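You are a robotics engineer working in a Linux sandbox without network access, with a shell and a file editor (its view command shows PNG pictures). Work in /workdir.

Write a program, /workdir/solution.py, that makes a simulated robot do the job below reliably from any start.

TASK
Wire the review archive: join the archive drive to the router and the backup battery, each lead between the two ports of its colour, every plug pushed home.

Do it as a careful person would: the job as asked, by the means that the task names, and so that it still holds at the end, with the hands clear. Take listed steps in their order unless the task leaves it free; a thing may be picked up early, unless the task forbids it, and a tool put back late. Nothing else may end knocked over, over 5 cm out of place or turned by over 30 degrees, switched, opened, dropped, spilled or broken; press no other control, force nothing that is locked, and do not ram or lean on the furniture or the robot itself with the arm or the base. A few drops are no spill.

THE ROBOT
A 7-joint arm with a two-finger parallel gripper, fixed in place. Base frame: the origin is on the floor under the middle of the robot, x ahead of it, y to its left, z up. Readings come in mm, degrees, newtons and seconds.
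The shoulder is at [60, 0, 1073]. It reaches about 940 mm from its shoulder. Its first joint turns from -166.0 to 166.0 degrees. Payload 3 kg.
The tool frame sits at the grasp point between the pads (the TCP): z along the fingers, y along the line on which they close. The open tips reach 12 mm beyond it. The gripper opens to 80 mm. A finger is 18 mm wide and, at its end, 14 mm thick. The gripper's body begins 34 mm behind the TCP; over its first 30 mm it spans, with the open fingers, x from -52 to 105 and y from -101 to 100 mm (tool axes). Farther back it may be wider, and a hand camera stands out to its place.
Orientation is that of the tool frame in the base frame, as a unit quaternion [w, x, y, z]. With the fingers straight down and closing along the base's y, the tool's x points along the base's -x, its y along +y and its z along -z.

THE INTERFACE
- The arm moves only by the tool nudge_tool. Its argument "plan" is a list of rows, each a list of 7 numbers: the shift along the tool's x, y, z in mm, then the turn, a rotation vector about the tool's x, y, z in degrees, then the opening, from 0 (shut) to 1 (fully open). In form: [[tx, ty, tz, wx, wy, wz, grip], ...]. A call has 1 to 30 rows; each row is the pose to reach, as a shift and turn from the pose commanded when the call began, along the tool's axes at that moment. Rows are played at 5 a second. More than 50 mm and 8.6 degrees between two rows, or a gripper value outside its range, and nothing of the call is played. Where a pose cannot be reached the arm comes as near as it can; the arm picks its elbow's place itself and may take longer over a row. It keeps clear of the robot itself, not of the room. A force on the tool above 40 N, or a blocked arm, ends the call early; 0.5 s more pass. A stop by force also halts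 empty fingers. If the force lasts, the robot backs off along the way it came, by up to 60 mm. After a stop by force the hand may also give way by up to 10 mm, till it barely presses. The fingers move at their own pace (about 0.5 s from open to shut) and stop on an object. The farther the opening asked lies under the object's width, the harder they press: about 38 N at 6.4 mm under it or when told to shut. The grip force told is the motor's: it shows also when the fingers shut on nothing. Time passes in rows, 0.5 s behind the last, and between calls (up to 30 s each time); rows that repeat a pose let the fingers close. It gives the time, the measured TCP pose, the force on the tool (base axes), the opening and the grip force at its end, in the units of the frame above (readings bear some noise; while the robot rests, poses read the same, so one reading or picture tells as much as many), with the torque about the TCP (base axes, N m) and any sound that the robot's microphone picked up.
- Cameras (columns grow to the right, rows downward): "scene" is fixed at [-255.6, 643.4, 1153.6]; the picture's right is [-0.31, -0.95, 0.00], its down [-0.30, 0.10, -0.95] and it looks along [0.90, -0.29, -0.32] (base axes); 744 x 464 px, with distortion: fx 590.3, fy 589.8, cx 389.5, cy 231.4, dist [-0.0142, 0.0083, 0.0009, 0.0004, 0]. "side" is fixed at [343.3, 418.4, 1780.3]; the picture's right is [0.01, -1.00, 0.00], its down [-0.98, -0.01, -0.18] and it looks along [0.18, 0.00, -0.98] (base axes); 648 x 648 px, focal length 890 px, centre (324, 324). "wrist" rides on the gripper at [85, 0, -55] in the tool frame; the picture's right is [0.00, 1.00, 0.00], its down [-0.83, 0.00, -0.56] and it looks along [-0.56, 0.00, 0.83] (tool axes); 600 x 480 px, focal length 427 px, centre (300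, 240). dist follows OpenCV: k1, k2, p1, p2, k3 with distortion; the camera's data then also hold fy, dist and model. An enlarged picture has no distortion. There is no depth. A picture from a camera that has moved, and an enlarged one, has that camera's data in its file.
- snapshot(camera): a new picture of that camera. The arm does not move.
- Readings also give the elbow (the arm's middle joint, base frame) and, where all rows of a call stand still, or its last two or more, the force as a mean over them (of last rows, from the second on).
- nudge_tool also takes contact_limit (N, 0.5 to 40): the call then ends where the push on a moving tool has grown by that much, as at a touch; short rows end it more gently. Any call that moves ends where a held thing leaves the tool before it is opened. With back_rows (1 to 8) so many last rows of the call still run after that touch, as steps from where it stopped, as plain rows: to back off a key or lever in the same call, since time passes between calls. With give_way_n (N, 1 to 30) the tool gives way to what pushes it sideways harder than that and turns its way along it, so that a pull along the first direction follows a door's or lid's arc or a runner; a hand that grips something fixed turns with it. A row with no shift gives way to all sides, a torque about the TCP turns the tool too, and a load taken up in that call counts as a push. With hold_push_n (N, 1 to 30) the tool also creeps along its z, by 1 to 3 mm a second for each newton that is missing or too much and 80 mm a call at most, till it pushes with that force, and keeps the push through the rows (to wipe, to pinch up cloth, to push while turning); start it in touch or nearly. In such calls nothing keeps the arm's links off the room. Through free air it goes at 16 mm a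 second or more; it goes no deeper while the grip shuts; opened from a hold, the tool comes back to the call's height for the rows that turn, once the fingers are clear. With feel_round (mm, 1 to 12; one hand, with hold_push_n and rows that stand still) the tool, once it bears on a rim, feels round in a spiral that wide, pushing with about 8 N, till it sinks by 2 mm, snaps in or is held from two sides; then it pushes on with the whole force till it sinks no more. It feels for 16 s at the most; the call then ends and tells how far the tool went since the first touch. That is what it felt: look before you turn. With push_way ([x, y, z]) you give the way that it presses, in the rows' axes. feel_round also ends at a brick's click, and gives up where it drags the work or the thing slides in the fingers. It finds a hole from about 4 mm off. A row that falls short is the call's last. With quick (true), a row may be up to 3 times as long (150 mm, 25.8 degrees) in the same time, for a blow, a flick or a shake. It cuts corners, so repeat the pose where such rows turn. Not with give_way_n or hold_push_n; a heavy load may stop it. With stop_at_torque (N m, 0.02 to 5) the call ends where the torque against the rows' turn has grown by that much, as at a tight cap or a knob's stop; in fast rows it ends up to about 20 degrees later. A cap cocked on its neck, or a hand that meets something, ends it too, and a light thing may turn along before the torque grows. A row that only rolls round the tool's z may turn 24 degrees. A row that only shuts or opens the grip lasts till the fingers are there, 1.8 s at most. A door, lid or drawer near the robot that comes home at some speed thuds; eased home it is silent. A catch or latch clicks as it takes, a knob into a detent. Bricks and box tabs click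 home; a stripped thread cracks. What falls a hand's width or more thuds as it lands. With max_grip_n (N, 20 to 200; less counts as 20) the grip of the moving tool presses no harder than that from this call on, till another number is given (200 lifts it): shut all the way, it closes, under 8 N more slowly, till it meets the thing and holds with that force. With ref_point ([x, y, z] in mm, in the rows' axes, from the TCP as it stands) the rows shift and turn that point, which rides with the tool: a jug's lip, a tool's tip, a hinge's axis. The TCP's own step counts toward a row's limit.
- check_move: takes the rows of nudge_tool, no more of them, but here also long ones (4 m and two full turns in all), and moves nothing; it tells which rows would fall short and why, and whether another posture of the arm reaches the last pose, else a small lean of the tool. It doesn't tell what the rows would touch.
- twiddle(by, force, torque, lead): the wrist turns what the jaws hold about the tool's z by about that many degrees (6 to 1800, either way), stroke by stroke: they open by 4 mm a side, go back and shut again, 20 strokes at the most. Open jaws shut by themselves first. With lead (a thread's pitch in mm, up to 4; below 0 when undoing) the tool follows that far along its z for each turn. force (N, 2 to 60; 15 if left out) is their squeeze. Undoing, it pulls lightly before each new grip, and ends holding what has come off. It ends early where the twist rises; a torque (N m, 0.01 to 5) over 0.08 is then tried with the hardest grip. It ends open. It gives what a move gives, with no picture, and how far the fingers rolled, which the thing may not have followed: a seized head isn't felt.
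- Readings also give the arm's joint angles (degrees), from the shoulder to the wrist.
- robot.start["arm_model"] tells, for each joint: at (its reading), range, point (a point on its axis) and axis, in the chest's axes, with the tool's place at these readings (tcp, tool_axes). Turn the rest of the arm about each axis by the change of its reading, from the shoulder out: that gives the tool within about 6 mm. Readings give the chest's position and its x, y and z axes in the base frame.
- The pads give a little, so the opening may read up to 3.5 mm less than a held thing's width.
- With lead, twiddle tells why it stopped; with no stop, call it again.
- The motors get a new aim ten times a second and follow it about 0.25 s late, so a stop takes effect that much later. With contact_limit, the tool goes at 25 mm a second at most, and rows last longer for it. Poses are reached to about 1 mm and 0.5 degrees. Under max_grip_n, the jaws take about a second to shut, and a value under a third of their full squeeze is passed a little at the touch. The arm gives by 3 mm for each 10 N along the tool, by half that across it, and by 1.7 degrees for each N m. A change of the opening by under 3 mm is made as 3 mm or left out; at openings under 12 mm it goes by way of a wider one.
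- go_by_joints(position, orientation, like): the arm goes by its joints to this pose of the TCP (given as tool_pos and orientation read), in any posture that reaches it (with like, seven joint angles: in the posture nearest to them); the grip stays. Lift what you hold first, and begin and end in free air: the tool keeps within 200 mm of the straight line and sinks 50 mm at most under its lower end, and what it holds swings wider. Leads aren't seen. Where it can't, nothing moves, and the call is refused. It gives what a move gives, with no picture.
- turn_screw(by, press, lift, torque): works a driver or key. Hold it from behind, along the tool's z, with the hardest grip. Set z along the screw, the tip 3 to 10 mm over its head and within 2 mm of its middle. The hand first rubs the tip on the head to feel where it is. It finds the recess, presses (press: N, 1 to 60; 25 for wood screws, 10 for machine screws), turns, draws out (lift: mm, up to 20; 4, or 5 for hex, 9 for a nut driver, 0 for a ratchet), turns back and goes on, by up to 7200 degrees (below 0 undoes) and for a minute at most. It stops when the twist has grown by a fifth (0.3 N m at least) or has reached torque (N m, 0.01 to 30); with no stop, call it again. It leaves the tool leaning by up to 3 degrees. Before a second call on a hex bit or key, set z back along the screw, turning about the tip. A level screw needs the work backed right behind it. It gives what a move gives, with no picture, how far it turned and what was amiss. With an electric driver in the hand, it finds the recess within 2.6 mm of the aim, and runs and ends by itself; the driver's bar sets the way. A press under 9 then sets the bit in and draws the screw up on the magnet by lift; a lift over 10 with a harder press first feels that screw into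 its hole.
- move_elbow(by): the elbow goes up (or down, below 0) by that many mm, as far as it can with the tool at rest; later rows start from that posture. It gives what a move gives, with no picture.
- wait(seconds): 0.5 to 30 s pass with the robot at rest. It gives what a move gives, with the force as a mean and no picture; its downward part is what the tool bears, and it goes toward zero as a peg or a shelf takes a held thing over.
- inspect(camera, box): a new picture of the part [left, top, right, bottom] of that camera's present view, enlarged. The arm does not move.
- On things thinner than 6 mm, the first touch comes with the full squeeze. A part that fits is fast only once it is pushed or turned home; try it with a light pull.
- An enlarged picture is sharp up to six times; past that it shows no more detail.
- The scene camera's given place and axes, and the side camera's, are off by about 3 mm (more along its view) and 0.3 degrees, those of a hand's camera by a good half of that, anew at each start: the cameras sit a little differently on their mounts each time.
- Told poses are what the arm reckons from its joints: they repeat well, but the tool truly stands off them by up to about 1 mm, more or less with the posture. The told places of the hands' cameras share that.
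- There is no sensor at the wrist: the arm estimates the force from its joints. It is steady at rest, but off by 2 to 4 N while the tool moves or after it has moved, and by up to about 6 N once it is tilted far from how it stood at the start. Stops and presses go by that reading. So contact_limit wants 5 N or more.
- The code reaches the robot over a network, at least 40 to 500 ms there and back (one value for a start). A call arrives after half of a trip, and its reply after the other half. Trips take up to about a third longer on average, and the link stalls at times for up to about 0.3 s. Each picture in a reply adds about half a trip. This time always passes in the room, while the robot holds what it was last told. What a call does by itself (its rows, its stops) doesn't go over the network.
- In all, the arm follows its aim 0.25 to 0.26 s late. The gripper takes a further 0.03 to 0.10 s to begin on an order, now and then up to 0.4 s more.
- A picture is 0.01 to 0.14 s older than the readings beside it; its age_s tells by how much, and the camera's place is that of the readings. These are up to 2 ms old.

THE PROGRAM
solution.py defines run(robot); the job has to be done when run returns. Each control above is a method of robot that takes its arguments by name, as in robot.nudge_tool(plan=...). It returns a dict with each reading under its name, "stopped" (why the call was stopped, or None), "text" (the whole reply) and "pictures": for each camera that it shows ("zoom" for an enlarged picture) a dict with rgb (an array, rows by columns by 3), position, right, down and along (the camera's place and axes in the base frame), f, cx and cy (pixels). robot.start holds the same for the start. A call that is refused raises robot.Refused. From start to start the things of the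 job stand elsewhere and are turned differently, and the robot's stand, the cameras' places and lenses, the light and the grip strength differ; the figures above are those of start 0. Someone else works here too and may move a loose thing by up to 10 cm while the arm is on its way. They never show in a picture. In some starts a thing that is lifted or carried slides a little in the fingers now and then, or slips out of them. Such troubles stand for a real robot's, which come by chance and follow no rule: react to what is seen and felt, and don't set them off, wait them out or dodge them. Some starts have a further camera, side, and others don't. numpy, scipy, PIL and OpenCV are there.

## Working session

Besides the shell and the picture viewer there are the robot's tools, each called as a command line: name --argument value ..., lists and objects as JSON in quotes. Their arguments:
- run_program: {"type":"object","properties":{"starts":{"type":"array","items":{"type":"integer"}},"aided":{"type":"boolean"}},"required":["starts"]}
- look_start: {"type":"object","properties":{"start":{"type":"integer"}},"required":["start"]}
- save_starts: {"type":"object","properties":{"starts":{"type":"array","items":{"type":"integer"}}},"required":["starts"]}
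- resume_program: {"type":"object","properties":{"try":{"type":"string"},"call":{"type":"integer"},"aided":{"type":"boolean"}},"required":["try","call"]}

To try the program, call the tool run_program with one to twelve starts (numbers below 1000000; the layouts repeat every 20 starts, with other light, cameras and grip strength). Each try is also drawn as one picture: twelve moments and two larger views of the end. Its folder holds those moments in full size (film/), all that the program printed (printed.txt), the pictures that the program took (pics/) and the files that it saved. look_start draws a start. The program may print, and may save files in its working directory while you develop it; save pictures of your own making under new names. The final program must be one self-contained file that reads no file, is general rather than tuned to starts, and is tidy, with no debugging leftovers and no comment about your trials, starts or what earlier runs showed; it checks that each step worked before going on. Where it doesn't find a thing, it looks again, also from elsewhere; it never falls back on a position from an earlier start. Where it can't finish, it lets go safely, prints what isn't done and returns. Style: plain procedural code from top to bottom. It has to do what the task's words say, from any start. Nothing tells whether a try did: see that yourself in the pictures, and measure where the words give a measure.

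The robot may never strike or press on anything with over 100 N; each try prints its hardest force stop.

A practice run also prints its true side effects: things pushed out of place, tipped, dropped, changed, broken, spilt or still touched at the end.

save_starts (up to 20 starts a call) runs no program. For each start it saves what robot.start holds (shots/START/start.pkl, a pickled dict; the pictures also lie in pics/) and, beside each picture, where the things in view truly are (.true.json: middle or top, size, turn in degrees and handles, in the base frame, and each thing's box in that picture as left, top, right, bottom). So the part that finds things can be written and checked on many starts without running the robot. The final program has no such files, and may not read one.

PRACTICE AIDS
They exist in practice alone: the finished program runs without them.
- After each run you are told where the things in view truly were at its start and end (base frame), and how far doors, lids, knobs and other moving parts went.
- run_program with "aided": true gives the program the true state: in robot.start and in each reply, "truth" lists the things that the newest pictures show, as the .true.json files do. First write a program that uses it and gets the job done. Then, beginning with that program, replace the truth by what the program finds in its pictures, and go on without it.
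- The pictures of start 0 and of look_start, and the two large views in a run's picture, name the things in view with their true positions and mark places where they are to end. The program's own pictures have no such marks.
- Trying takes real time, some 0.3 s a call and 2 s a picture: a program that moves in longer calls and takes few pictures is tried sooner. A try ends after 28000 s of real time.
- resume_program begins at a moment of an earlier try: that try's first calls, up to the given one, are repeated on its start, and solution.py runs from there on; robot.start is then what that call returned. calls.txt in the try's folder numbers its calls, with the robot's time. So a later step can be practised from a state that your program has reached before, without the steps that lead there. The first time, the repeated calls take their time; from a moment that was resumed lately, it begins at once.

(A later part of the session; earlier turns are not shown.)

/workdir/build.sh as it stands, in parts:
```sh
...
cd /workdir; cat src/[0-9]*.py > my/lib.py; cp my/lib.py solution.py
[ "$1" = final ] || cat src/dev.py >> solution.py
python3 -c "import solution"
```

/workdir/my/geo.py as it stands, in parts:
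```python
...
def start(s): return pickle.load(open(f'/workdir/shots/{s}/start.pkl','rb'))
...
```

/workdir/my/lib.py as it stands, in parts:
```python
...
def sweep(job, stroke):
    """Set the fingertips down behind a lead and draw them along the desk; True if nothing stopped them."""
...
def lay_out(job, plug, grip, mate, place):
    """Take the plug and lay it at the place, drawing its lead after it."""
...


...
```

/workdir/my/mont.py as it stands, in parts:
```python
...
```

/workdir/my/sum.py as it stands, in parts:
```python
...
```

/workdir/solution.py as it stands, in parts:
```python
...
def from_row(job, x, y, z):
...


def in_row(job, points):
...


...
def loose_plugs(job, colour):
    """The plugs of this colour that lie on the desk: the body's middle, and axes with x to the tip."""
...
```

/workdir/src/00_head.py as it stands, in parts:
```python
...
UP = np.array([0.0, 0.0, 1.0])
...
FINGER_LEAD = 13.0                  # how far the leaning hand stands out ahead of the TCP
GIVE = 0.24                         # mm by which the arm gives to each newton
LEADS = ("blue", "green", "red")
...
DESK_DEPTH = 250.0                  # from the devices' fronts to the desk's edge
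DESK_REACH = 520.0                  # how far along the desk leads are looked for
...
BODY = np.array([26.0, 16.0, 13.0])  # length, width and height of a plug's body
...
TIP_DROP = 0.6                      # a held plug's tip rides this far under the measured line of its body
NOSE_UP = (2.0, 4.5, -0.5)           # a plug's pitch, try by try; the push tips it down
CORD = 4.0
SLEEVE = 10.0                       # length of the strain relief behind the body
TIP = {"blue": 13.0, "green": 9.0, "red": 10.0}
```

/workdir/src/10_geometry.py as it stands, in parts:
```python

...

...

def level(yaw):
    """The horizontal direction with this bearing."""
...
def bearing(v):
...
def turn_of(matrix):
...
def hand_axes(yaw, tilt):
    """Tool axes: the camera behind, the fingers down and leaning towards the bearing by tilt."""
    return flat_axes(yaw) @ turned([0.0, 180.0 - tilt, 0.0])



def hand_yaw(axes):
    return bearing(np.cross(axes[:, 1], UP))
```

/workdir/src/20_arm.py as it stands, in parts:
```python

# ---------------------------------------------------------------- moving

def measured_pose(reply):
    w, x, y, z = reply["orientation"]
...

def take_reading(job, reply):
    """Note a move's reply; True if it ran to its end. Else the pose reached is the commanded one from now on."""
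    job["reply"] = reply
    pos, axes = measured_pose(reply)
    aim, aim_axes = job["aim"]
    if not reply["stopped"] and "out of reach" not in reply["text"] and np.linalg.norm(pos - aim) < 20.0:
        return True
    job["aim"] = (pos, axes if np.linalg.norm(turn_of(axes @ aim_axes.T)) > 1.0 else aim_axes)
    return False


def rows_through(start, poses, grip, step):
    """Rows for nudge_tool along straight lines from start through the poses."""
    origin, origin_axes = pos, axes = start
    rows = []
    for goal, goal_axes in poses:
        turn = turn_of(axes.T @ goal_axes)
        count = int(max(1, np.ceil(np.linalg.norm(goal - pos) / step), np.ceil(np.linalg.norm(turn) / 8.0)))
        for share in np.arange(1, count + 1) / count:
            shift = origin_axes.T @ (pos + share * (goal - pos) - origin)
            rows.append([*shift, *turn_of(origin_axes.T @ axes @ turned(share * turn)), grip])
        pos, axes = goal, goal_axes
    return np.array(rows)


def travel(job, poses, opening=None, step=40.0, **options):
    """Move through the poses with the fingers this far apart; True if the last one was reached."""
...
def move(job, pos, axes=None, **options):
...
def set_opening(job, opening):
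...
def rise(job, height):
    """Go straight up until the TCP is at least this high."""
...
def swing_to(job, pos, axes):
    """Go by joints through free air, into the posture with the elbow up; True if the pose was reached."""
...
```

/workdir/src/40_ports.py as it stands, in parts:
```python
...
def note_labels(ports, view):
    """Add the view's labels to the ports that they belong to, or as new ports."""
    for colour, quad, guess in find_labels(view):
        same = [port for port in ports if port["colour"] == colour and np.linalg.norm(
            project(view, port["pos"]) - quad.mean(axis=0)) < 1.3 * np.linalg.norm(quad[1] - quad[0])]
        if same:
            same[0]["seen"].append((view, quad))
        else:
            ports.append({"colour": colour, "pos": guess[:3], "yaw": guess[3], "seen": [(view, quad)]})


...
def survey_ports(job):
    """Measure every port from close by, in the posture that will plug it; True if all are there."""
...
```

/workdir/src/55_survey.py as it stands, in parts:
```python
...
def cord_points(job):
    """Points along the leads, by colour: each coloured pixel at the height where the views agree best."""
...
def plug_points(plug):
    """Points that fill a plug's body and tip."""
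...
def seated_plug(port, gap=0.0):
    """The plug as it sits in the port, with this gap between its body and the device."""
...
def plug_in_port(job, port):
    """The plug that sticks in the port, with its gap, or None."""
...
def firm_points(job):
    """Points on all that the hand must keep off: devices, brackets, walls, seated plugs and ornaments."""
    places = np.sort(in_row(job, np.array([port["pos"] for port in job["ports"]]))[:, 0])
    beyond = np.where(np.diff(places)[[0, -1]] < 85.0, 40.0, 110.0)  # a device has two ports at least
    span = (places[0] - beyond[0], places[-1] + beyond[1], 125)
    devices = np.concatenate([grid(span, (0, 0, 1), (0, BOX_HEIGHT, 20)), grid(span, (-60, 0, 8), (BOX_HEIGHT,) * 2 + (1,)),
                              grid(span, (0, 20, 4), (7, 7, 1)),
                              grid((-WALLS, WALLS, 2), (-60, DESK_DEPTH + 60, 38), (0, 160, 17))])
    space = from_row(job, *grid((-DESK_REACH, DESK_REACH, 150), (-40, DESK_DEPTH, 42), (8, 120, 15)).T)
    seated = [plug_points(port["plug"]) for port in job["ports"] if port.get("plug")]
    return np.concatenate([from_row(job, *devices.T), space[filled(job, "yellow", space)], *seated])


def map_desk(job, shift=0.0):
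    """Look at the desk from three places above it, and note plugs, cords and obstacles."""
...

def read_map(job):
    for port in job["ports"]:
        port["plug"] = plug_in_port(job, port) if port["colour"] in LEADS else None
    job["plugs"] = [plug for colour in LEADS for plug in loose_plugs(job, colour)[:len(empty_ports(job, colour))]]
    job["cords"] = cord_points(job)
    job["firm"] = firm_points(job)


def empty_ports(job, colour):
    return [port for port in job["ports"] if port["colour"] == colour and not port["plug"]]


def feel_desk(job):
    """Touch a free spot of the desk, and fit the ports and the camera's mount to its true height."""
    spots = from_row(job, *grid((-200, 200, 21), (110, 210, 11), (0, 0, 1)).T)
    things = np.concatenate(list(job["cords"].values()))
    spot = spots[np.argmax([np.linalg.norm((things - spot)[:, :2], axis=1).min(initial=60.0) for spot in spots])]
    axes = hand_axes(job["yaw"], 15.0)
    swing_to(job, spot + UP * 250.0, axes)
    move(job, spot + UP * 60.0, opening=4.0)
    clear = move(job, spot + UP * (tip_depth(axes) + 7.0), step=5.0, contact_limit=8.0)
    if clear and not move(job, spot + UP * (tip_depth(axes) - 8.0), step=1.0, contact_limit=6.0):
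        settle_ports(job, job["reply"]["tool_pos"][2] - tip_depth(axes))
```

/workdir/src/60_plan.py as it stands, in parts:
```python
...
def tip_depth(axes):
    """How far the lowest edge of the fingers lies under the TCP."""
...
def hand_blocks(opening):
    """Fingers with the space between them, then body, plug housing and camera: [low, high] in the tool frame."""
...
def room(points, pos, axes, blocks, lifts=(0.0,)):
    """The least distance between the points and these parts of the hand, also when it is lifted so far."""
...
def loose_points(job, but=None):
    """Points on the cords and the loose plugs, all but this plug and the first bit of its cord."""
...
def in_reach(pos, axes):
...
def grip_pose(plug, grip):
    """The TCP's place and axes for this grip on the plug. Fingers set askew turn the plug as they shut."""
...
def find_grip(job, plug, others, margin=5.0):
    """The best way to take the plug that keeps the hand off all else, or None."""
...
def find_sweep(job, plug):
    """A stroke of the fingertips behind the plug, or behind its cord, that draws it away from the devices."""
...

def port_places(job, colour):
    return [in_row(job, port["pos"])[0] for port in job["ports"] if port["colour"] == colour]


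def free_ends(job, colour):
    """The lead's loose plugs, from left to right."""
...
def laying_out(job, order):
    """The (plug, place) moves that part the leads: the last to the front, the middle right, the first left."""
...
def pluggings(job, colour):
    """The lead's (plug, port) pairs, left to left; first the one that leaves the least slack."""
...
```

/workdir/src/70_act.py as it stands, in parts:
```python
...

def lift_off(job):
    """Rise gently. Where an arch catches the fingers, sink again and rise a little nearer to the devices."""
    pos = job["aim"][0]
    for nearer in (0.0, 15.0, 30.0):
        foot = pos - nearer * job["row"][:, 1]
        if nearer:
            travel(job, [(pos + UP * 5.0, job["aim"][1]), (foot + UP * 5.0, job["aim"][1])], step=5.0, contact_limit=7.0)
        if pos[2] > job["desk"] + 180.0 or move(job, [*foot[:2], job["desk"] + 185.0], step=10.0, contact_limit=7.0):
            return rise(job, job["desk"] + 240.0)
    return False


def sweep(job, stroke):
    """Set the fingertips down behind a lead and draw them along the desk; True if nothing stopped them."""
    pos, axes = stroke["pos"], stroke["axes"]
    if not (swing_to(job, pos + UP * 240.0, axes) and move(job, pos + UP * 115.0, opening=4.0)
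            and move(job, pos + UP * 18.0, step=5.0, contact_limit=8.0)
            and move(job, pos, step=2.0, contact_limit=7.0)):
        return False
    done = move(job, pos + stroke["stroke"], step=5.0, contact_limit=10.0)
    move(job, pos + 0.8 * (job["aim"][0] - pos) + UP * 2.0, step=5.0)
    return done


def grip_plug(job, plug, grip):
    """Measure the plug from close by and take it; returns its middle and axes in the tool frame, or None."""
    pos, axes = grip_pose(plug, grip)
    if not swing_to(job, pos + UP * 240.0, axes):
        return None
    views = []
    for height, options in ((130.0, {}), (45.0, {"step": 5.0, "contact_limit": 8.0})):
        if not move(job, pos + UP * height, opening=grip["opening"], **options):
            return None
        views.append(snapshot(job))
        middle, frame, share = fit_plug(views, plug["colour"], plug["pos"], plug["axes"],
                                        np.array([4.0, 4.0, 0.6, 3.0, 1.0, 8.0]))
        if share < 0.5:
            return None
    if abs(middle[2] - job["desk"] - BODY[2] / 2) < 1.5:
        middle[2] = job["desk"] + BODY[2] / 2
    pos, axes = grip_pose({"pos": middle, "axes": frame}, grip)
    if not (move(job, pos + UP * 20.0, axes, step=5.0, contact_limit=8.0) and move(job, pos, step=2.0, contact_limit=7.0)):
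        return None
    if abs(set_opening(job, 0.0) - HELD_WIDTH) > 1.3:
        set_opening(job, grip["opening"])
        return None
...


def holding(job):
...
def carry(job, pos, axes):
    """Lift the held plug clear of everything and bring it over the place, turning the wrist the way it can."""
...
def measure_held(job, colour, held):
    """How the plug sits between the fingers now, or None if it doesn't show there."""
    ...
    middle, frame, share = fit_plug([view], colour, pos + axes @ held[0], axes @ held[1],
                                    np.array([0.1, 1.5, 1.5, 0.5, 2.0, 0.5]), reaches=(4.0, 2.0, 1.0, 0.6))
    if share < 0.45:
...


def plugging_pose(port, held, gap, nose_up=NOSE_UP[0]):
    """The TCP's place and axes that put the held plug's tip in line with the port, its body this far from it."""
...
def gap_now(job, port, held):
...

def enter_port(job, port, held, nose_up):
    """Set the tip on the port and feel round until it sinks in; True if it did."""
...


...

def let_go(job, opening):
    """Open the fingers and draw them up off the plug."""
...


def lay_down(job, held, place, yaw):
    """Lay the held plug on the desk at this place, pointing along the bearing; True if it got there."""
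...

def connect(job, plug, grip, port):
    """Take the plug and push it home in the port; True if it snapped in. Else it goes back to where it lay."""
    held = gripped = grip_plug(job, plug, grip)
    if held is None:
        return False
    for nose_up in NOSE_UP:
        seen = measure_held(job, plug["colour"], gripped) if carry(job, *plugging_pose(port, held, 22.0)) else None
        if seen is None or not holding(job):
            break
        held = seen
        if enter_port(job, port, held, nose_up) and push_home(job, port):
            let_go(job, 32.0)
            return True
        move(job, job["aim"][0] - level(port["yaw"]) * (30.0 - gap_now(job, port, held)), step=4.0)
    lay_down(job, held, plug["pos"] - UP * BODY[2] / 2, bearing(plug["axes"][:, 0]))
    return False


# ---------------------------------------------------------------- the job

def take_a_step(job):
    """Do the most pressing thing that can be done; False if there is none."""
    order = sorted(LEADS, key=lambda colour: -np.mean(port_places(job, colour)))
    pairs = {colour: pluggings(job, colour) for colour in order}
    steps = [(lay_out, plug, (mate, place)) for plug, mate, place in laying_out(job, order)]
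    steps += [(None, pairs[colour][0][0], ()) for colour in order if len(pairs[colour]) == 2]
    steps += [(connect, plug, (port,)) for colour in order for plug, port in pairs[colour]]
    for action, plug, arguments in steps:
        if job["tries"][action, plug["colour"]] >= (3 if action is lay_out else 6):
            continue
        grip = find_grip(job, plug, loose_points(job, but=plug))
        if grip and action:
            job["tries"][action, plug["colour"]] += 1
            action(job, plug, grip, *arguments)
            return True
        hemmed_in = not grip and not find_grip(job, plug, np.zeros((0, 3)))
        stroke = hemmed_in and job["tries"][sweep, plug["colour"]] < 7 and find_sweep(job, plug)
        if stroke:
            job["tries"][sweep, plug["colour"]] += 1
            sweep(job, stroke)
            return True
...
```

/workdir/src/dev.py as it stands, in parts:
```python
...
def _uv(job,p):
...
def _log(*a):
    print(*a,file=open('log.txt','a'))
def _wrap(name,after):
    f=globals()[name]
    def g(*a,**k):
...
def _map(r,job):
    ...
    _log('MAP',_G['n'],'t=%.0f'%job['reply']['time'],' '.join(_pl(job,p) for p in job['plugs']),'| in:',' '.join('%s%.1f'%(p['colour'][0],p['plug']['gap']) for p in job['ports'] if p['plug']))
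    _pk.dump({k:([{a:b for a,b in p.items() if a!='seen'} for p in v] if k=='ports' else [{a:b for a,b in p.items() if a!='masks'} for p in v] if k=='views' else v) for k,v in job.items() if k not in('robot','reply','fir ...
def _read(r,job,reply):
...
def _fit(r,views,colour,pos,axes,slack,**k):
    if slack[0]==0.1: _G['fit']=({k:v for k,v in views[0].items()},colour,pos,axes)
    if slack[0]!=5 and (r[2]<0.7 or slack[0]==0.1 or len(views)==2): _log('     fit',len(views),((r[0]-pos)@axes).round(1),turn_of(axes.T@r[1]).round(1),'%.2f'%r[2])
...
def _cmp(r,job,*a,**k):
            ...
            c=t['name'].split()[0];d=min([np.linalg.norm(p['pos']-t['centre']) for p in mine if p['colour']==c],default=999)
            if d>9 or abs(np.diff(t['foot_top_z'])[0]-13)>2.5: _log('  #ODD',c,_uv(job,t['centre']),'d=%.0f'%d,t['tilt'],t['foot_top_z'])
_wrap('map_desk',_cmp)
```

```bash
cd /workdir && python3 - <<'E'
def sub(f,a,b):
    s=open(f).read(); assert s.count(a)==1,(f,a,s.count(a)); open(f,'w').write(s.replace(a,b))
sub('src/00_head.py',"NOSE_UP = (2.0, 4.5, -0.5)           # a plug's pitch, try by try; the push tips it down","NOSE_UP = (2.5, 5.0, 0.0)           # a plug's pitch, try by try; the push tips it down")
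sub('src/00_head.py',"CORD = 4.0","HOME_GAP = 4.5                      # a plug that shows farther out of its port than this is not home\nCORD = 4.0")
sub('src/10_geometry.py','''180.0 - tilt, 0.0])



def''','''180.0 - tilt, 0.0])


def''')
sub('src/20_arm.py','''
# ---------------------------------------------------------------- moving''','''

# ---------------------------------------------------------------- moving''')
s=open('src/20_arm.py').read()
a=s.index('def take_reading');b=s.index('def rows_through')
s=s[:a]+'''def take_reading(job, reply):
    """Note a move's reply and what was heard; True if it ran to its end.

    Where the arm has stopped, or stands elsewhere without being pushed there, that is its aim from now on.
    """
    job["reply"] = reply
    for line in reply["text"].splitlines():
        if line.startswith("heard"):
            job["sounds"].update(sound for sound in ("snap", "pop") if sound in line)
    pos, axes = measured_pose(reply)
    aim, aim_axes = job["aim"]
    miss, twist = np.linalg.norm(pos - aim), np.linalg.norm(turn_of(axes @ aim_axes.T))
    reached = not reply["stopped"] and "out of reach" not in reply["text"] and miss < 20.0
    if not reached or (np.linalg.norm(reply["ft_force"]) < 4.0 and (miss > 3.0 or twist > 1.2)):
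        job["aim"] = (pos, axes if twist > 1.0 else aim_axes)
    return reached


'''+s[b:]
open('src/20_arm.py','w').write(s)

sub('src/40_ports.py','''"yaw": guess[3], "seen": [(view, quad)]})''','''"yaw": guess[3], "seen": [(view, quad)],
                          "plug": None, "home": False})''')
s=open('src/55_survey.py').read()
a=s.index('def read_map');b=s.index('def feel_desk')
s=s[:a]+'''def read_map(job):
    """A plug is home once it has snapped in, until it shows out of its port or is heard to come out."""
    job["plugs"] = []
    for colour in LEADS:
        plugs, ports = loose_plugs(job, colour), ports_of(job, colour)
        in_doubt = "pop" in job["sounds"] or len(plugs) + sum(port["home"] for port in ports) > 2
        for port in ports:
            port["plug"] = plug_in_port(job, port)
            if port["home"] and not port["plug"] and not in_doubt:
                port["plug"] = {**seated_plug(port), "gap": 0.0}
            port["home"] = port["home"] and port["plug"] is not None and port["plug"]["gap"] < HOME_GAP
        job["plugs"] += plugs[:len(empty_ports(job, colour))]
    job["sounds"].clear()
    job["cords"] = cord_points(job)
    job["firm"] = firm_points(job)


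def ports_of(job, colour):
    return [port for port in job["ports"] if port["colour"] == colour]


def empty_ports(job, colour):
    return [port for port in ports_of(job, colour) if not port["plug"]]


'''+s[b:]
s=s.replace('if port.get("plug")]','if port["plug"]]')
open('src/55_survey.py','w').write(s)

sub('src/60_plan.py','''def port_places(job, colour):
    return [in_row(job, port["pos"])[0] for port in job["ports"] if port["colour"] == colour]
''','''def find_tug(job, colour, end):
    """Where to pinch the lead near this end, and the clear spot to draw it to so that the end comes free."""
    others = np.concatenate([points for other, points in job["cords"].items() if other != colour]
                            + [plug_points(plug) for plug in job["plugs"]])
    cord, blocks = job["cords"][colour], hand_blocks(22.0)
    cord = cord[(cord[:, 2] < job["desk"] + 4.0) & (in_row(job, cord)[:, 1] < DESK_DEPTH)]
    distance = np.linalg.norm((cord - end)[:, :2], axis=1)
    for reach in np.arange(55.0, 260.0, 12.0):
        for point in cord[np.abs(distance - reach) < 2.0][:1]:
            piece = cord[np.linalg.norm(cord - point, axis=1) < 12.0]
            point = piece.mean(axis=0)
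            along = np.linalg.svd(piece - point, full_matrices=False)[2][0]
            along *= np.sign(along @ (point - end))
            x = np.clip(in_row(job, point + 60.0 * along)[0], 130.0 - DESK_REACH, DESK_REACH - 130.0)
            spots = [from_row(job, x, y, 35.0) for y in (135.0, 165.0, 195.0)]
            spot = max(spots, key=lambda spot: np.linalg.norm(others - spot, axis=1).min(initial=100.0))
            for axes in (hand_axes(bearing(way), 5.0) for way in (along, -along)):
                pos = np.array([*point[:2], job["desk"] + tip_depth(axes) + 0.5])
                if (len(piece) > 15 and room(others, pos, axes, blocks[:2], np.arange(0.0, 50.0, 12.0)) > 2.5
                        and all(in_reach(place, axes) and room(job["firm"], place, axes, blocks) > 5.0
                                for place in (pos, spot))):
                    return {"pos": pos, "axes": axes, "spot": spot}
    return None


def stuck_ends(job, colour):
    """Where the lead's loose ends are: at its plugs or, for one that doesn't show, where its cord ends."""
    ends = [plug["pos"] for plug in free_ends(job, colour)]
    known = ends + [port["pos"] for port in ports_of(job, colour) if port["plug"]]
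    cord = job["cords"][colour]
    if len(known) < 2 and len(cord):
        ends.insert(0, cord[np.argmax(np.linalg.norm(cord - (known[0] if known else cord.mean(axis=0)), axis=1))])
    return ends


def port_places(job, colour):
    return [in_row(job, port["pos"])[0] for port in ports_of(job, colour)]
''')
s=open('src/70_act.py').read()
a=s.index('def lift_off');b=s.index('def sweep')
s=s[:a]+'''def lift_off(job):
    """Rise gently; True once clear. Where an arch catches the fingers, sink again and rise at another spot."""
    pos = job["aim"][0]
    for x, y in ((0.0, 0.0), (0.0, -15.0), (0.0, -30.0), (0.0, 30.0), (30.0, 0.0), (-30.0, 0.0)):
        foot = pos + job["row"] @ [x, y, 0.0]
        if x or y:
            travel(job, [(place + UP * 5.0, job["aim"][1]) for place in (pos, foot)], step=5.0, contact_limit=7.0)
        if pos[2] < job["desk"] + 180.0:
            move(job, [*job["aim"][0][:2], job["desk"] + 185.0], step=10.0, contact_limit=7.0)
        if job["aim"][0][2] > job["desk"] + 175.0:
            rise(job, job["desk"] + 240.0)
            return True
    return False


def reach_down(job, pos, axes, opening):
    """Come down on the pose from above, feeling the way; True if nothing stopped the hand."""
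    return (swing_to(job, pos + UP * 240.0, axes) and move(job, pos + UP * 115.0, opening=opening)
            and move(job, pos + UP * 18.0, step=5.0, contact_limit=8.0) and move(job, pos, step=2.0, contact_limit=7.0))


'''+s[b:]
s=s.replace('''    if not (swing_to(job, pos + UP * 240.0, axes) and move(job, pos + UP * 115.0, opening=4.0)
            and move(job, pos + UP * 18.0, step=5.0, contact_limit=8.0)
            and move(job, pos, step=2.0, contact_limit=7.0)):
        return False
''','''    if not reach_down(job, pos, axes, 4.0):
        return False
''')
s=s.replace('''def grip_plug(job''','''def tug(job, pinch):
    """Pinch a cord and draw it to a clear spot; True if it got there."""
    pos, axes, spot = pinch["pos"], pinch["axes"], pinch["spot"]
    if not reach_down(job, pos, axes, 22.0):
        return False
    done = 1.0 < set_opening(job, 0.0) < CORD + 2.0 and travel(
        job, [(pos + UP * 20.0, axes), (spot, axes), (spot - UP * 17.0, axes)], step=5.0, contact_limit=8.0)
    let_go(job, 22.0)
    return done


def grip_plug(job''')
s=s.replace('np.array([0.1, 1.5, 1.5, 0.5, 2.0, 0.5])','np.array([0.03, 1.5, 1.5, 0.5, 2.0, 0.5])')
a=s.index('def enter_port');b=s.index('def let_go')
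s=s[:a]+'''def turn_in_port(job, port, axes):
    """Turn the hand to these axes about the port's mouth."""
    pos, leaning = job["aim"]
    move(job, port["pos"] - axes @ leaning.T @ (port["pos"] - pos), axes)


def enter_port(job, port, held, nose_up):
    """Set the tip on the port and feel round until it sinks in; True if it did."""
    tip = TIP[port["colour"]]
    job["sounds"].discard("snap")
    if not travel(job, [plugging_pose(port, held, gap, nose_up) for gap in (24.0, tip + 3.0)],
                  step=5.0, contact_limit=9.0):
        return False
    axes = job["aim"][1]
    take_reading(job, job["robot"].nudge_tool(plan=[[0.0] * 7] * 3, hold_push_n=12.0, feel_round=4.0,
                                              push_way=(axes.T @ level(port["yaw"])).tolist()))
    job["aim"] = measured_pose(job["reply"])
    if "snap" in job["sounds"]:
        return True
    if not holding(job) or gap_now(job, port, held) > tip - 1.2:
        return False
    turn_in_port(job, port, axes)
    return True


def ease(job):
    """Give way to the force on the tool until little is left."""
    for _ in range(4):
        force = np.array(job["reply"]["ft_force"])
        if np.linalg.norm(force) > 6.0:
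            move(job, job["aim"][0] + GIVE * force)
    job["aim"] = (np.array(job["reply"]["tool_pos"]), job["aim"][1])


def push_home(job, port):
    """Push on a plug that has entered its port, giving way sideways so that it can't wedge; True if it snaps."""
    way = level(port["yaw"])

    def push(stride):
        force = np.array(job["reply"]["ft_force"])
        return move(job, job["aim"][0] + stride * (way + 0.2 * UP) + 0.5 * GIVE * (force - (force @ way) * way))

    for _ in range(24):
        if "snap" in job["sounds"] or (port["pos"] - job["reply"]["tool_pos"]) @ way < FINGER_LEAD:
            break
        if not push(1.5):
            if "snap" not in job["sounds"]:
                push(13.0)
            break
    ease(job)
    port["home"] = "snap" in job["sounds"]
    return port["home"]


'''+s[b:]
a=s.index('def connect');
s=s[:a]+'''def connect(job, plug, grip, port):
    """Take the plug and push it home in the port; True if it snapped in. Else it goes back to where it lay."""
    held = gripped = grip_plug(job, plug, grip)
    if held is None:
        return False
    for nose_up in NOSE_UP:
        seen = measure_held(job, plug["colour"], gripped) if carry(job, *plugging_pose(port, held, 22.0)) else None
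        if seen is None or not holding(job):
            break
        held = seen
        slid = np.linalg.norm(held[0] - gripped[0]) / 3.0 + abs(turn_of(gripped[1].T @ held[1])[1]) / 12.0
        if slid > (1.7 if nose_up == NOSE_UP[0] else 1.0):
            break
        if enter_port(job, port, held, nose_up) and push_home(job, port):
            let_go(job, 32.0)
            return True
        move(job, job["aim"][0] - level(port["yaw"]) * (30.0 - gap_now(job, port, held)), step=4.0)
    lay_down(job, held, plug["pos"] - UP * BODY[2] / 2, bearing(plug["axes"][:, 0]))
    return False


def press_in(job, port):
    """Take hold of a plug that sticks loosely in its port, and push it home; True if it snaps."""
    pos, axes = grip_pose(port["plug"], {"tilt": 17.0, "low": 2.2, "back": 7.0})
    if not reach_down(job, pos, axes, 30.0):
        return False
    set_opening(job, 0.0)
    done = holding(job) and push_home(job, port)
    let_go(job, 32.0)
    return done


# ---------------------------------------------------------------- the job

def may_try(job, action, colour):
    return job["tries"][action, colour] < {press_in: 3, lay_out: 3, sweep: 7, connect: 8, tug: 4}[action]


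def usual_steps(job):
    """What can be done now, the most pressing first: (action, colour, arguments)."""
    order = sorted(LEADS, key=lambda colour: -np.mean(port_places(job, colour)))
    for port in job["ports"]:
        if port["plug"] and not port["home"]:
            yield press_in, port["colour"], (port,)
    pairs = {colour: pluggings(job, colour) for colour in order}
    wanted = [(lay_out, plug, (mate, place)) for plug, mate, place in laying_out(job, order)]
    wanted += [(sweep, pairs[colour][0][0], ()) for colour in order if len(pairs[colour]) == 2]
    wanted += [(connect, plug, (port,)) for colour in order for plug, port in pairs[colour]]
    for action, plug, arguments in wanted:
        if not may_try(job, action, plug["colour"]) or job["misses"][plug["colour"]] >= 3:
            continue
        grip = find_grip(job, plug, loose_points(job, but=plug))
        if grip and action is not sweep:
            yield action, plug["colour"], (plug, grip, *arguments)
        elif not grip and not find_grip(job, plug, np.zeros((0, 3))) and (stroke := find_sweep(job, plug)):
            yield sweep, plug["colour"], (stroke,)


def freeing_steps(job):
    """Tugs at the leads whose plugs can't be seen or taken as they lie."""
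    for colour in sorted(LEADS, key=lambda colour: job["tries"][tug, colour]):
        for end in stuck_ends(job, colour):
            if pinch := find_tug(job, colour, end):
                yield tug, colour, (pinch,)


def take_a_step(job, steps):
    """Do the first of the steps that hasn't been tried too often; False if there is none."""
    for action, colour, arguments in steps:
        if may_try(job, action, colour):
            job["tries"][action, colour] += 1
            done = action(job, *arguments)
            job["misses"][colour] = 0 if done or action is tug else job["misses"][colour] + 1
            return True
    return False


def unfinished(job):
    return [colour for colour in LEADS if not all(port["home"] for port in ports_of(job, colour))]


def run(robot):
    job = {"robot": robot, "aim": measured_pose(robot.start), "reply": robot.start, "grip": 1.0,
           "mount": np.zeros(6), "sounds": set(), "tries": Counter(), "misses": Counter()}
    if not survey_ports(job):
        lift_off(job) if "desk" in job else None
        print("Not done: two ports of each colour were not found, so no lead is connected.")
        return
    rise(job, job["desk"] + 240.0)
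    map_desk(job)
    feel_desk(job)
    looks = ((0.0, usual_steps), (110.0, usual_steps), (-110.0, usual_steps), (0.0, freeing_steps))
    look = 0
    while look < len(looks):
        if not lift_off(job):
            print("Not done: something holds the open hand back, so it is not clear of the desk.")
            break
        shift, steps = looks[look]
        map_desk(job, shift)
        if not unfinished(job):
            break
        look = 0 if take_a_step(job, steps(job)) else look + 1
    for colour in unfinished(job):
        print(f"Not done: the {colour} lead is not pushed home in both of its ports.")
'''
s=s.replace('''        lift_off(job) if "desk" in job else None
''','')
open('src/70_act.py','w').write(s)
s=open('src/dev.py').read()
s=s.replace("slack[0]==0.1","slack[0]==0.03")
s=s.replace("'firm','cords','tries')","'firm','cords','tries','misses')")
s=s.replace("def _wrap(name,after):\n    f=globals()[name]","def _wrap(name,after):\n    f=globals()[name]")
s+='''_wrap('tug',lambda r,job,p:_log('  #TUG',_uv(job,p['pos']),'to',_uv(job,p['spot']),r))
_wrap('press_in',lambda r,job,p:_log('  #PRESS',p['colour'],r))
'''
s=s.replace("abs(np.diff(t['foot_top_z'])[0]-13)>2.5","abs(np.diff(t['foot_top_z'])[0]-13)>4.5")
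open('src/dev.py','w').write(s)
E
./build.sh; wc -l solution.py
```

```text
1176 solution.py
```

```bash
cd /workdir && cat > src/x_scramble.py <<'E'
def _scramble(r, job):
    rng = np.random.default_rng(int(job['robot'].start['pictures']['wrist']['rgb'].sum()))
    for colour in rng.permutation(LEADS):
        colour=str(colour)
        u0 = {'blue':-90,'green':90,'red':0}[colour] + rng.uniform(-70,70); v0 = rng.uniform(125,190); a = np.radians(rng.uniform(-14,14))
        L={'blue':345,'green':378,'red':378}[colour]
        for side in rng.permutation([1,-1]):
            for attempt in range(4):
                lift_off(job); map_desk(job)
                ends = free_ends(job, colour)
                if len(ends)<2: break
                plug, mate = ends if side>0 else ends[::-1]
                place = from_row(job, -u0 + side*L/2*np.cos(a), np.clip(v0 + side*L/2*np.sin(a), 114, 220), 0)
                grip = find_grip(job, plug, loose_points(job, but=plug))
                if grip:
                    lay_out(job, plug, grip, mate, place); break
                stroke = not find_grip(job, plug, np.zeros((0, 3))) and find_sweep(job, plug)
                if not stroke: break
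                sweep(job, stroke)
    _log('  #SCRAMBLED')
_wrap('feel_desk',_scramble)
E
cat my/lib.py src/dev.py src/x_scramble.py > solution.py; python3 -c "import solution"
```

```text
(no output)
```

run_program --starts '[1000,1001,1003,1005,1008,1013,1016,1019]' --aided true

```text
start 1000: the program ran to its end; ended at 1020 s after 540 calls; force stops 0; side effects: none; picture: runs/027_start1000/film.png
truly, at the start (base frame, mm): blue lead middle [477.0, 531.0, 743.0]; blue plug middle [382.0, 676.0, 746.0], turned 34.0 degrees; blue plug middle [573.0, 388.0, 746.0], turned -146.0 degrees; green lead middle [688.0, 326.0, 743.0]; green plug middle [564.0, 472.0, 746.0], turned 40.0 degrees; green plug middle [809.0, 180.0, 746.0], turned -140.0 degrees; red lead middle [440.0, 383.0, 743.0]; red plug middle [300.0, 513.0, 746.0], turned 47.0 degrees; red plug middle [577.0, 251.0, 746.0], turned -133.0 degrees
truly, at the end (base frame, mm): blue lead middle [447.0, 510.0, 770.0]; blue plug middle [472.0, 613.0, 788.0], turned -45.0 degrees; blue plug middle [550.0, 536.0, 788.0], turned -45.0 degrees; green lead middle [604.0, 359.0, 766.0]; green plug middle [592.0, 492.0, 788.0], turned -45.0 degrees; green plug middle [712.0, 371.0, 787.0], turned -44.0 degrees; red lead middle [629.0, 324.0, 766.0]; red plug middle [634.0, 450.0, 788.0], turned -45.0 degrees; red plug middle [761.0, 323.0, 788.0], turned -45.0 degrees; medium star middle [328.0, 747.0, 779.0], turned -45.0 degrees; large star middle [284.0, 791.0, 790.0], turned -45.0 degrees

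start 1001: the program ran to its end; ended at 1057 s after 507 calls; force stops 0; side effects: none; picture: runs/027_start1001/film.png
truly, at the start (base frame, mm): blue lead middle [454.0, 488.0, 743.0]; blue plug middle [347.0, 623.0, 746.0], turned 39.0 degrees; blue plug middle [562.0, 354.0, 746.0], turned -141.0 degrees; green lead middle [498.0, 366.0, 743.0]; green plug middle [352.0, 489.0, 746.0], turned 49.0 degrees; green plug middle [641.0, 241.0, 746.0], turned -131.0 degrees; red lead middle [346.0, 388.0, 743.0]; red plug middle [215.0, 526.0, 746.0], turned 43.0 degrees; red plug middle [475.0, 247.0, 746.0], turned -137.0 degrees
truly, at the end (base frame, mm): blue lead middle [411.0, 475.0, 770.0]; blue plug middle [437.0, 579.0, 788.0], turned -45.0 degrees; blue plug middle [515.0, 501.0, 788.0], turned -45.0 degrees; green lead middle [551.0, 329.0, 764.0]; green plug middle [556.0, 456.0, 788.0], turned -44.0 degrees; green plug middle [676.0, 337.0, 788.0], turned -45.0 degrees; red lead middle [596.0, 285.0, 767.0]; red plug middle [599.0, 415.0, 788.0], turned -45.0 degrees; red plug middle [726.0, 288.0, 788.0], turned -45.0 degrees; medium star middle [292.0, 712.0, 779.0], turned -45.0 degrees

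start 1003: the program ran to its end; ended at 1026 s after 561 calls; force stops 0; side effects: none; picture: runs/027_start1003/film.png
truly, at the start (base frame, mm): blue lead middle [454.0, 547.0, 743.0]; blue plug middle [348.0, 683.0, 746.0], turned 39.0 degrees; blue plug middle [563.0, 414.0, 746.0], turned -141.0 degrees; green lead middle [596.0, 437.0, 743.0]; green plug middle [451.0, 561.0, 746.0], turned 49.0 degrees; green plug middle [739.0, 312.0, 746.0], turned -131.0 degrees; red lead middle [492.0, 389.0, 743.0]; red plug middle [383.0, 545.0, 746.0], turned 34.0 degrees; red plug middle [598.0, 230.0, 746.0], turned -146.0 degrees; medium star middle [292.0, 783.0, 779.0], turned -45.0 degrees; large star middle [248.0, 827.0, 790.0], turned -45.0 degrees
truly, at the end (base frame, mm): blue lead middle [411.0, 546.0, 769.0]; blue plug middle [437.0, 649.0, 788.0], turned -45.0 degrees; blue plug middle [515.0, 571.0, 788.0], turned -45.0 degrees; green lead middle [551.0, 400.0, 764.0]; green plug middle [556.0, 527.0, 788.0], turned -44.0 degrees; green plug middle [676.0, 408.0, 788.0], turned -45.0 degrees; red lead middle [596.0, 356.0, 766.0]; red plug middle [599.0, 485.0, 788.0], turned -45.0 degrees; red plug middle [725.0, 358.0, 787.0], turned -45.0 degrees; medium star middle [292.0, 783.0, 779.0], turned -45.0 degrees; large star middle [248.0, 827.0, 790.0], turned -45.0 degrees

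start 1005: the program ran to its end; ended at 823 s after 451 calls; force stops 0; side effects: none; picture: runs/027_start1005/film.png
truly, at the start (base frame, mm): blue lead middle [470.0, 457.0, 743.0]; blue plug middle [323.0, 547.0, 746.0], turned 59.0 degrees; blue plug middle [618.0, 368.0, 746.0], turned -121.0 degrees; green lead middle [576.0, 291.0, 743.0]; green plug middle [451.0, 435.0, 746.0], turned 41.0 degrees; green plug middle [699.0, 146.0, 746.0], turned -139.0 degrees; red lead middle [402.0, 425.0, 743.0]; red plug middle [261.0, 553.0, 746.0], turned 47.0 degrees; red plug middle [542.0, 295.0, 746.0], turned -133.0 degrees
truly, at the end (base frame, mm): blue lead middle [482.0, 475.0, 769.0]; blue plug middle [508.0, 579.0, 788.0], turned -45.0 degrees; blue plug middle [586.0, 501.0, 788.0], turned -45.0 degrees; green lead middle [621.0, 330.0, 764.0]; green plug middle [627.0, 457.0, 787.0], turned -45.0 degrees; green plug middle [747.0, 336.0, 787.0], turned -45.0 degrees; red lead middle [666.0, 285.0, 766.0]; red plug middle [669.0, 414.0, 788.0], turned -45.0 degrees; red plug middle [796.0, 287.0, 787.0], turned -45.0 degrees; medium star middle [363.0, 712.0, 779.0], turned -45.0 degrees; large star middle [319.0, 756.0, 790.0], turned -45.0 degrees

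start 1008: the program ran to its end; ended at 940 s after 520 calls; force stops 0; side effects: none; picture: runs/027_start1008/film.png
truly, at the start (base frame, mm): blue lead middle [334.0, 440.0, 743.0]; blue plug middle [221.0, 570.0, 746.0], turned 41.0 degrees; blue plug middle [448.0, 311.0, 746.0], turned -139.0 degrees; green lead middle [461.0, 255.0, 743.0]; green plug middle [312.0, 373.0, 746.0], turned 51.0 degrees; green plug middle [609.0, 135.0, 746.0], turned -129.0 degrees; red lead middle [406.0, 224.0, 743.0]; red plug middle [250.0, 334.0, 746.0], turned 54.0 degrees; red plug middle [560.0, 111.0, 746.0], turned -126.0 degrees
truly, at the end (base frame, mm): blue lead middle [305.0, 439.0, 768.0]; blue plug middle [331.0, 543.0, 787.0], turned -45.0 degrees; blue plug middle [409.0, 465.0, 788.0], turned -45.0 degrees; green lead middle [445.0, 295.0, 764.0]; green plug middle [450.0, 422.0, 788.0], turned -45.0 degrees; green plug middle [570.0, 301.0, 788.0], turned -45.0 degrees; red lead middle [490.0, 250.0, 766.0]; red plug middle [492.0, 379.0, 788.0], turned -45.0 degrees; red plug middle [620.0, 252.0, 788.0], turned -46.0 degrees; medium star middle [186.0, 677.0, 779.0], turned -45.0 degrees; large star middle [142.0, 721.0, 790.0], turned -45.0 degrees

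start 1013: the program ran to its end; ended at 1170 s after 580 calls; force stops 0; side effects: none; picture: runs/027_start1013/film.png
truly, at the start (base frame, mm): blue lead middle [716.0, 9.0, 743.0]; blue plug middle [712.0, 182.0, 746.0], turned 1.0 degrees; blue plug middle [721.0, -163.0, 746.0], turned -179.0 degrees; green lead middle [684.0, -216.0, 743.0]; green plug middle [654.0, -28.0, 746.0], turned 9.0 degrees; green plug middle [712.0, -404.0, 746.0], turned -171.0 degrees; red lead middle [633.0, 67.0, 743.0]; red plug middle [680.0, 251.0, 746.0], turned -15.0 degrees; red plug middle [582.0, -117.0, 746.0], turned 165.0 degrees
truly, at the end (base frame, mm): blue lead middle [686.0, 66.0, 772.0]; blue plug middle [768.0, 149.0, 788.0], turned -88.0 degrees; blue plug middle [768.0, 40.0, 788.0], turned -89.0 degrees; green lead middle [673.0, -108.0, 763.0]; green plug middle [765.0, -21.0, 787.0], turned -89.0 degrees; green plug middle [766.0, -190.0, 788.0], turned -90.0 degrees; red lead middle [672.0, -124.0, 766.0]; red plug middle [632.0, 59.0, 749.0], turned 15.0 degrees; red plug middle [767.0, -260.0, 788.0], turned -91.0 degrees; medium star middle [760.0, 347.0, 779.0], turned -90.0 degrees; large star middle [760.0, 409.0, 790.0], turned -90.0 degrees
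Not done: the red lead is not pushed home in both of its ports.

start 1016: the program ran to its end; ended at 1190 s after 605 calls; force stops 0; side effects: none; picture: runs/027_start1016/film.png
truly, at the start (base frame, mm): blue lead middle [318.0, 485.0, 743.0]; blue plug middle [185.0, 595.0, 746.0], turned 51.0 degrees; blue plug middle [452.0, 376.0, 746.0], turned -129.0 degrees; green lead middle [515.0, 300.0, 743.0]; green plug middle [369.0, 421.0, 746.0], turned 44.0 degrees; green plug middle [677.0, 202.0, 746.0], turned -117.0 degrees; red lead middle [387.0, 322.0, 743.0]; red plug middle [240.0, 444.0, 746.0], turned 50.0 degrees; red plug middle [533.0, 199.0, 746.0], turned -130.0 degrees
truly, at the end (base frame, mm): blue lead middle [270.0, 475.0, 769.0]; blue plug middle [296.0, 579.0, 788.0], turned -44.0 degrees; blue plug middle [373.0, 500.0, 788.0], turned -45.0 degrees; green lead middle [407.0, 277.0, 754.0]; green plug middle [313.0, 386.0, 747.0], turned 9.0 degrees; green plug middle [535.0, 337.0, 788.0], turned -45.0 degrees; red lead middle [422.0, 278.0, 757.0]; red plug middle [292.0, 395.0, 746.0], turned 26.0 degrees; red plug middle [584.0, 287.0, 788.0], turned -45.0 degrees
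Not done: the green lead is not pushed home in both of its ports.
Not done: the red lead is not pushed home in both of its ports.

start 1019: the program ran to its end; ended at 1172 s after 531 calls; force stops 0; side effects: none; picture: runs/027_start1019/film.png
truly, at the start (base frame, mm): blue lead middle [412.0, 473.0, 743.0]; blue plug middle [290.0, 594.0, 746.0], turned 45.0 degrees; blue plug middle [536.0, 353.0, 746.0], turned -135.0 degrees; green lead middle [446.0, 385.0, 743.0]; green plug middle [293.0, 499.0, 746.0], turned 53.0 degrees; green plug middle [596.0, 268.0, 746.0], turned -127.0 degrees; red lead middle [287.0, 403.0, 743.0]; red plug middle [156.0, 541.0, 746.0], turned 43.0 degrees; red plug middle [415.0, 261.0, 746.0], turned -137.0 degrees
truly, at the end (base frame, mm): blue lead middle [305.0, 510.0, 769.0]; blue plug middle [331.0, 614.0, 788.0], turned -45.0 degrees; blue plug middle [409.0, 536.0, 788.0], turned -45.0 degrees; green lead middle [445.0, 365.0, 764.0]; green plug middle [450.0, 492.0, 788.0], turned -45.0 degrees; green plug middle [570.0, 372.0, 787.0], turned -45.0 degrees; red lead middle [489.0, 321.0, 766.0]; red plug middle [492.0, 450.0, 788.0], turned -45.0 degrees; red plug middle [619.0, 323.0, 788.0], turned -45.0 degrees; medium star middle [186.0, 747.0, 779.0], turned -45.0 degrees; large star middle [142.0, 791.0, 790.0], turned -45.0 degrees
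```

```bash
cd /workdir; python3 my/sum.py 027 | sed 's/<ODD>/°/g'
```

```text
1000 s bls bl rl rls gl<SCRAMBLED>° gl rl bl rl b+ b+ g+ rl g+ r+ r+ || 22 t=1019  | in: b0.6 b0.4 g0.1 r-0.1 g0.3 r-0.6 
1001  rl rls gl gls bls bl<SCRAMBLED>°° rl°° bl gl b+ b+ g+ g+ r+ r+ || 20 t=1055  | in: b-3.2 b0.9 g0.9 r0.0 g0.8 r-0.2 
1003 sss gls gls bl rl rl<SCRAMBLED>° rl rl gl° bl b+ b+ g+ g+ r+ r+ || 23 t=1025  | in: b-3.3 b1.1 g1.3 r0.5 g-0.1 r1.3 
1005 s bl bl gl° gl°°°<SCRAMBLED>°° gl rl° bl° b+° g+ g+ r+ b+ r+ || 18 t=821  | in: b-1.9 b0.6 g0.4 r0.7 g0.5 r1.2 
1008 s bls bl rl rl gl<SCRAMBLED> rl rl gl bl b+ b+ g+ g+ r+ r+ || 20 t=939  | in: b-0.1 b1.2 g0.6 r0.8 g1.4 r-0.1 
1013  rl rl gl°s° gls bls bl<SCRAMBLED> rl° rl° gl bl rl b+ b+ g+ g+ r+ rl°°°° || 26 t=1168 r(-77,147,6)108 | in: b-3.5 b0.7 g1.8 g0.3 r1.1 Not done: the red lead is not pushed home in both of its ports.
1016 ss bls bl rls gl<SCRAMBLED> rl bls°<TUG>sss b+ b+<TUG>s g+ r+ || 34 t=1188 g(-20,135,6)50 r(-42,143,6)66 | in: b-2.3 b1.1 g0.0 r-0.8 Not done: the green lead is not pushed home in both of its ports. Not done: the red lead is not pushed home in both of its ports.
1019 s bls bl gl gl rl°°° rl<SCRAMBLED>°°° rl gl bl rl b+ b+ g+ g+ r+ r+ || 20 t=1170  | in: b-3.3 b-3.3 g1.7 r1.2 g-0.5 r-2.3 
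```

```bash
cd /workdir && cat my/draw.py | head -40; grep -v "fit\|truth\|HELD\|ENTER\|  !" runs/027_start1013/log.txt | tail -16 | cut -c1-170;  grep -v "fit\|truth\|HELD\|ENTER\|  !" runs/027_start1016/log.txt | sed -n '/SCRAM/,$p' | cut -c1-140 | uniq -f3; python3 my/mont.py a 3 600 $(ls runs/027_start1013/pics/*wrist.png | tail -3) $(ls runs/027_start1016/pics/*wrist.png | tail -3)
```

```text
import sys; sys.path.insert(0,'/workdir/my')
import pickle,glob
from lib import *
def loadjob(f):
    job=pickle.load(open(f,'rb'));job['views']=[with_masks(v) for v in job['views']];read_map(job);return job
def top(job,label='',s=0.9,cloud=False):
    x,y=np.meshgrid(np.arange(480,-480,-1/s),np.arange(-30,300,1/s));P=from_row(job,x,y,4.0)
    ims=[sample(v['rgb'],project(v,P)) for v in job['views']]
    vs=sorted(range(3),key=lambda i:-in_row(job,job['views'][i]['pos'])[0])
    im=np.where((x>0)[...,None],ims[vs[0]],ims[vs[2]])[...,::-1].copy()
    def px(p): q=in_row(job,p);return np.stack([(480-q[...,0])*s,(q[...,1]+30)*s],-1).round().astype(int)
    if cloud:
        im=(im*0.35+160).astype(np.uint8)
        for c,pts in job['cords'].items():
            col=cv2.applyColorMap(np.clip((pts[:,2]-job['desk'])*4.5,0,255).astype(np.uint8)[:,None],cv2.COLORMAP_JET)[:,0]
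            for p,k in zip(px(pts),col): cv2.circle(im,tuple(map(int,p)),0,tuple(map(int,k)))
    for p in job['plugs']: cv2.arrowedLine(im,tuple(map(int,px(p['pos']))),tuple(map(int,px(p['pos']+30*p['axes'][:,0]))),(0,0,0),1)
    cv2.putText(im,label,(5,im.shape[0]-8),0,0.6,(255,0,255),2);return im
def sheet(ims,cols,name):
    while len(ims)%cols: ims.append(ims[0]*0)
    cv2.imwrite(f'/workdir/my/{name}.png',np.vstack([np.hstack(ims[i:i+cols]) for i in range(0,len(ims),cols)]))
if __name__=='__main__':
    cloud='-c' in sys.argv;fs=[a for a in sys.argv[1:] if a!='-c']
    cols=2 if len(fs)<=8 else 3
    sheet([top(loadjob(f) if cloud else pickle.load(open(f,'rb')),f.split('/')[-2]+' '+f[-6:-4],0.9 if cols==2 else 0.66,cloud) for f in fs],cols,'maps')
  PUSH True (170,18,57) F 5 t=981
MAP 20 t=999 r(129,203,6)-115 r(-234,182,6)108 | in: b1.6 b1.5 g2.2 g1.0
  GRIP r(129,203,6)-115 [15.0, 2.2, 6.0, 34.0] op 15.2 [-3.3  0.  10.8] pitch 15.0
  PUSH True (239,18,58) F 5 t=1052
MAP 21 t=1070 r(-84,152,6)116 | in: b-2.9 b1.1 g2.0 g0.2 r1.3
MAP 22 t=1081 r(-84,152,6)116 | in: b1.3 b1.9 g2.6 g0.7 r2.1
  GRIP r(-84,152,6)116 [23.0, 5.0, 9.0, 25.0] op 14.8 [-3.2 -0.  15.5] pitch 23.0
  LAY (-84,152,0) 116 True
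MAP 23 t=1138 r(-77,147,6)108 | in: b-1.1 b1.6 g2.4 g0.8 r1.4
  #ODD red (-78,148,8) d=2 77 [738.0, 761.0]
MAP 24 t=1148 r(-77,147,6)108 | in: b1.9 b2.6 g3.1 g2.2 r3.2
  #ODD red (-78,148,8) d=3 77 [738.0, 761.0]
MAP 25 t=1157 r(-77,148,6)112 | in: b-5.5 b-0.3 g1.7 g0.5 r2.0
  #ODD red (-78,148,8) d=2 77 [738.0, 761.0]
MAP 26 t=1168 r(-77,147,6)108 | in: b-3.5 b0.7 g1.8 g0.3 r1.1
  #ODD red (-78,148,8) d=2 77 [738.0, 761.0]
  #SCRAMBLED
MAP 12 t=448 b(-251,154,6)110 b(78,100,6)-93 g(282,174,6)-77 g(-72,121,6)62 r(274,136,6)-77 r(-101,150,6)82 | in: 
  GRIP r(274,136,6)-77 [15.0, 5.0, 6.0, 25.0] op 14.8 [-2.6  0.  13.6] pitch 15.0
  LAY (279,214,0) -99 True
MAP 13 t=499 b(78,100,6)-93 b(-251,153,6)110 g(282,174,6)-77 g(-72,120,6)62 r(280,213,6)-97 r(-90,147,6)82 | in: 
  GRIP b(-251,153,6)110 [15.0, 2.2, 6.0, 34.0] op 15.2 [-3.3 -0.  10.8] pitch 15.0
  LAY (-410,160,0) 96 True
MAP 14 t=556 b(-410,155,6)90 b(-78,95,6)-73 g(282,174,6)-77 g(-72,121,6)62 r(280,214,6)-97 r(-90,147,6)82 | in: 
  SWEEP (-87,72,16) tilt 8 to (-87,97,16) True
MAP 15 t=590 b(-410,155,6)90 b(-75,113,6)-85 g(283,174,6)-77 g(-75,133,6)70 r(279,213,6)-97 r(-92,147,6)78 | in: 
MAP 16 t=600 b(-411,155,6)90 b(-74,113,6)-85 g(282,174,6)-77 g(-75,133,6)70 r(280,214,6)-101 r(-92,147,6)78 | in: 
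MAP 17 t=611 b(-74,113,6)-85 g(283,173,6)-77 g(-75,132,6)70 r(-91,147,6)78 r(280,214,6)-101 | in: 
  #ODD blue (-414,157,6) d=343 90 [740.0, 753.0]
MAP 18 t=621 b(-410,155,6)90 b(-75,113,6)-85 g(282,174,6)-77 g(-75,132,6)70 r(280,213,6)-97 r(-91,147,6)78 | in: 
  #TUG (-318,143,13) to (-259,134,35) True
MAP 19 t=661 b(-352,135,6)86 b(-15,102,6)-81 g(283,173,6)-77 g(-76,132,6)70 r(280,213,6)-97 r(-91,147,6)78 | in: 
  SWEEP (-343,114,16) tilt 8 to (-343,140,16) True
MAP 20 t=696 b(-352,156,6)98 b(-15,103,6)-81 g(282,174,6)-77 g(-75,133,6)70 r(280,213,6)-97 r(-91,147,6)78 | in: 
  SWEEP (-298,124,13) tilt 8 to (-298,140,13) True
MAP 21 t=730 b(-351,160,6)90 b(-16,104,6)-85 g(282,174,6)-77 g(-75,133,6)70 r(280,213,6)-97 r(-91,147,6)78 | in: 
  SWEEP (-176,122,13) tilt 8 to (-176,140,13) True
MAP 22 t=764 b(-350,160,6)94 b(-17,104,6)-77 g(282,173,6)-77 g(-75,133,6)70 r(280,213,6)-97 r(-91,147,6)78 | in: 
  GRIP b(-17,104,6)-77 [23.0, 2.2, 6.0, 34.0] op 14.8 [-1.5 -0.  11.8] pitch 23.0
  PUSH True (-61,20,58) F 4 t=811
MAP 23 t=830 b(-304,163,6)82 g(282,174,6)-77 g(-75,133,6)70 r(280,214,6)-97 r(-92,147,6)78 | in: b1.4
  GRIP b(-304,163,6)82 [15.0, 2.2, 6.0, 34.0] op 15.2 [-3.3  0.  10.8] pitch 15.0
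  PUSH True (-170,19,57) F 5 t=882
MAP 24 t=901 g(282,173,6)-77 g(-75,133,6)70 r(279,213,6)-97 r(-91,147,6)78 | in: b0.1 b2.1
MAP 25 t=912 g(282,174,6)-77 g(-75,133,6)70 r(-91,147,6)78 r(279,214,6)-97 | in: b0.3 b2.6
MAP 26 t=924 g(282,174,6)-77 g(-72,135,6)70 r(280,214,6)-101 r(-90,148,6)78 | in: b1.6 b4.0
MAP 27 t=934 g(282,174,6)-77 g(-75,133,6)70 r(280,213,6)-97 r(-91,147,6)78 | in: b1.3 b1.3
  #TUG (49,170,13) to (94,135,35) True
MAP 28 t=974 g(327,175,6)-85 g(-32,100,6)74 r(313,222,6)-113 r(-43,118,6)90 | in: b-0.7 b0.8
  SWEEP (-23,77,16) tilt 8 to (-23,102,16) True
MAP 29 t=1008 g(327,175,6)-85 g(-38,117,6)74 r(-49,134,6)90 r(313,222,6)-113 | in: b-1.7 b1.4
  GRIP g(327,175,6)-85 [15.0, 2.2, 6.0, 34.0] op 15.2 [-3.3 -0.  10.8] pitch 15.0
  PUSH True (168,19,57) F 5 t=1060
MAP 30 t=1079 g(-24,126,6)54 r(317,228,6)-101 r(-48,133,6)70 | in: b2.4 b1.6 g-0.3
  GRIP r(317,228,6)-101 [15.0, 2.2, 6.0, 34.0] op 15.2 [-3.3  0.  10.8] pitch 15.0
  PUSH True (238,21,57) F 5 t=1136
MAP 31 t=1155 g(-21,135,6)50 r(-42,144,6)66 | in: b-1.1 b1.3 g-2.6 r0.2
MAP 32 t=1165 g(-20,135,6)50 r(-42,144,6)66 | in: b0.5 b1.7 g0.1 r-0.8
MAP 33 t=1176 g(-21,135,6)50 r(-42,143,6)70 | in: b1.1 b2.8 g0.6 r0.1
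MAP 34 t=1188 g(-20,135,6)50 r(-42,143,6)66 | in: b-2.3 b1.1 g0.0 r-0.8
```

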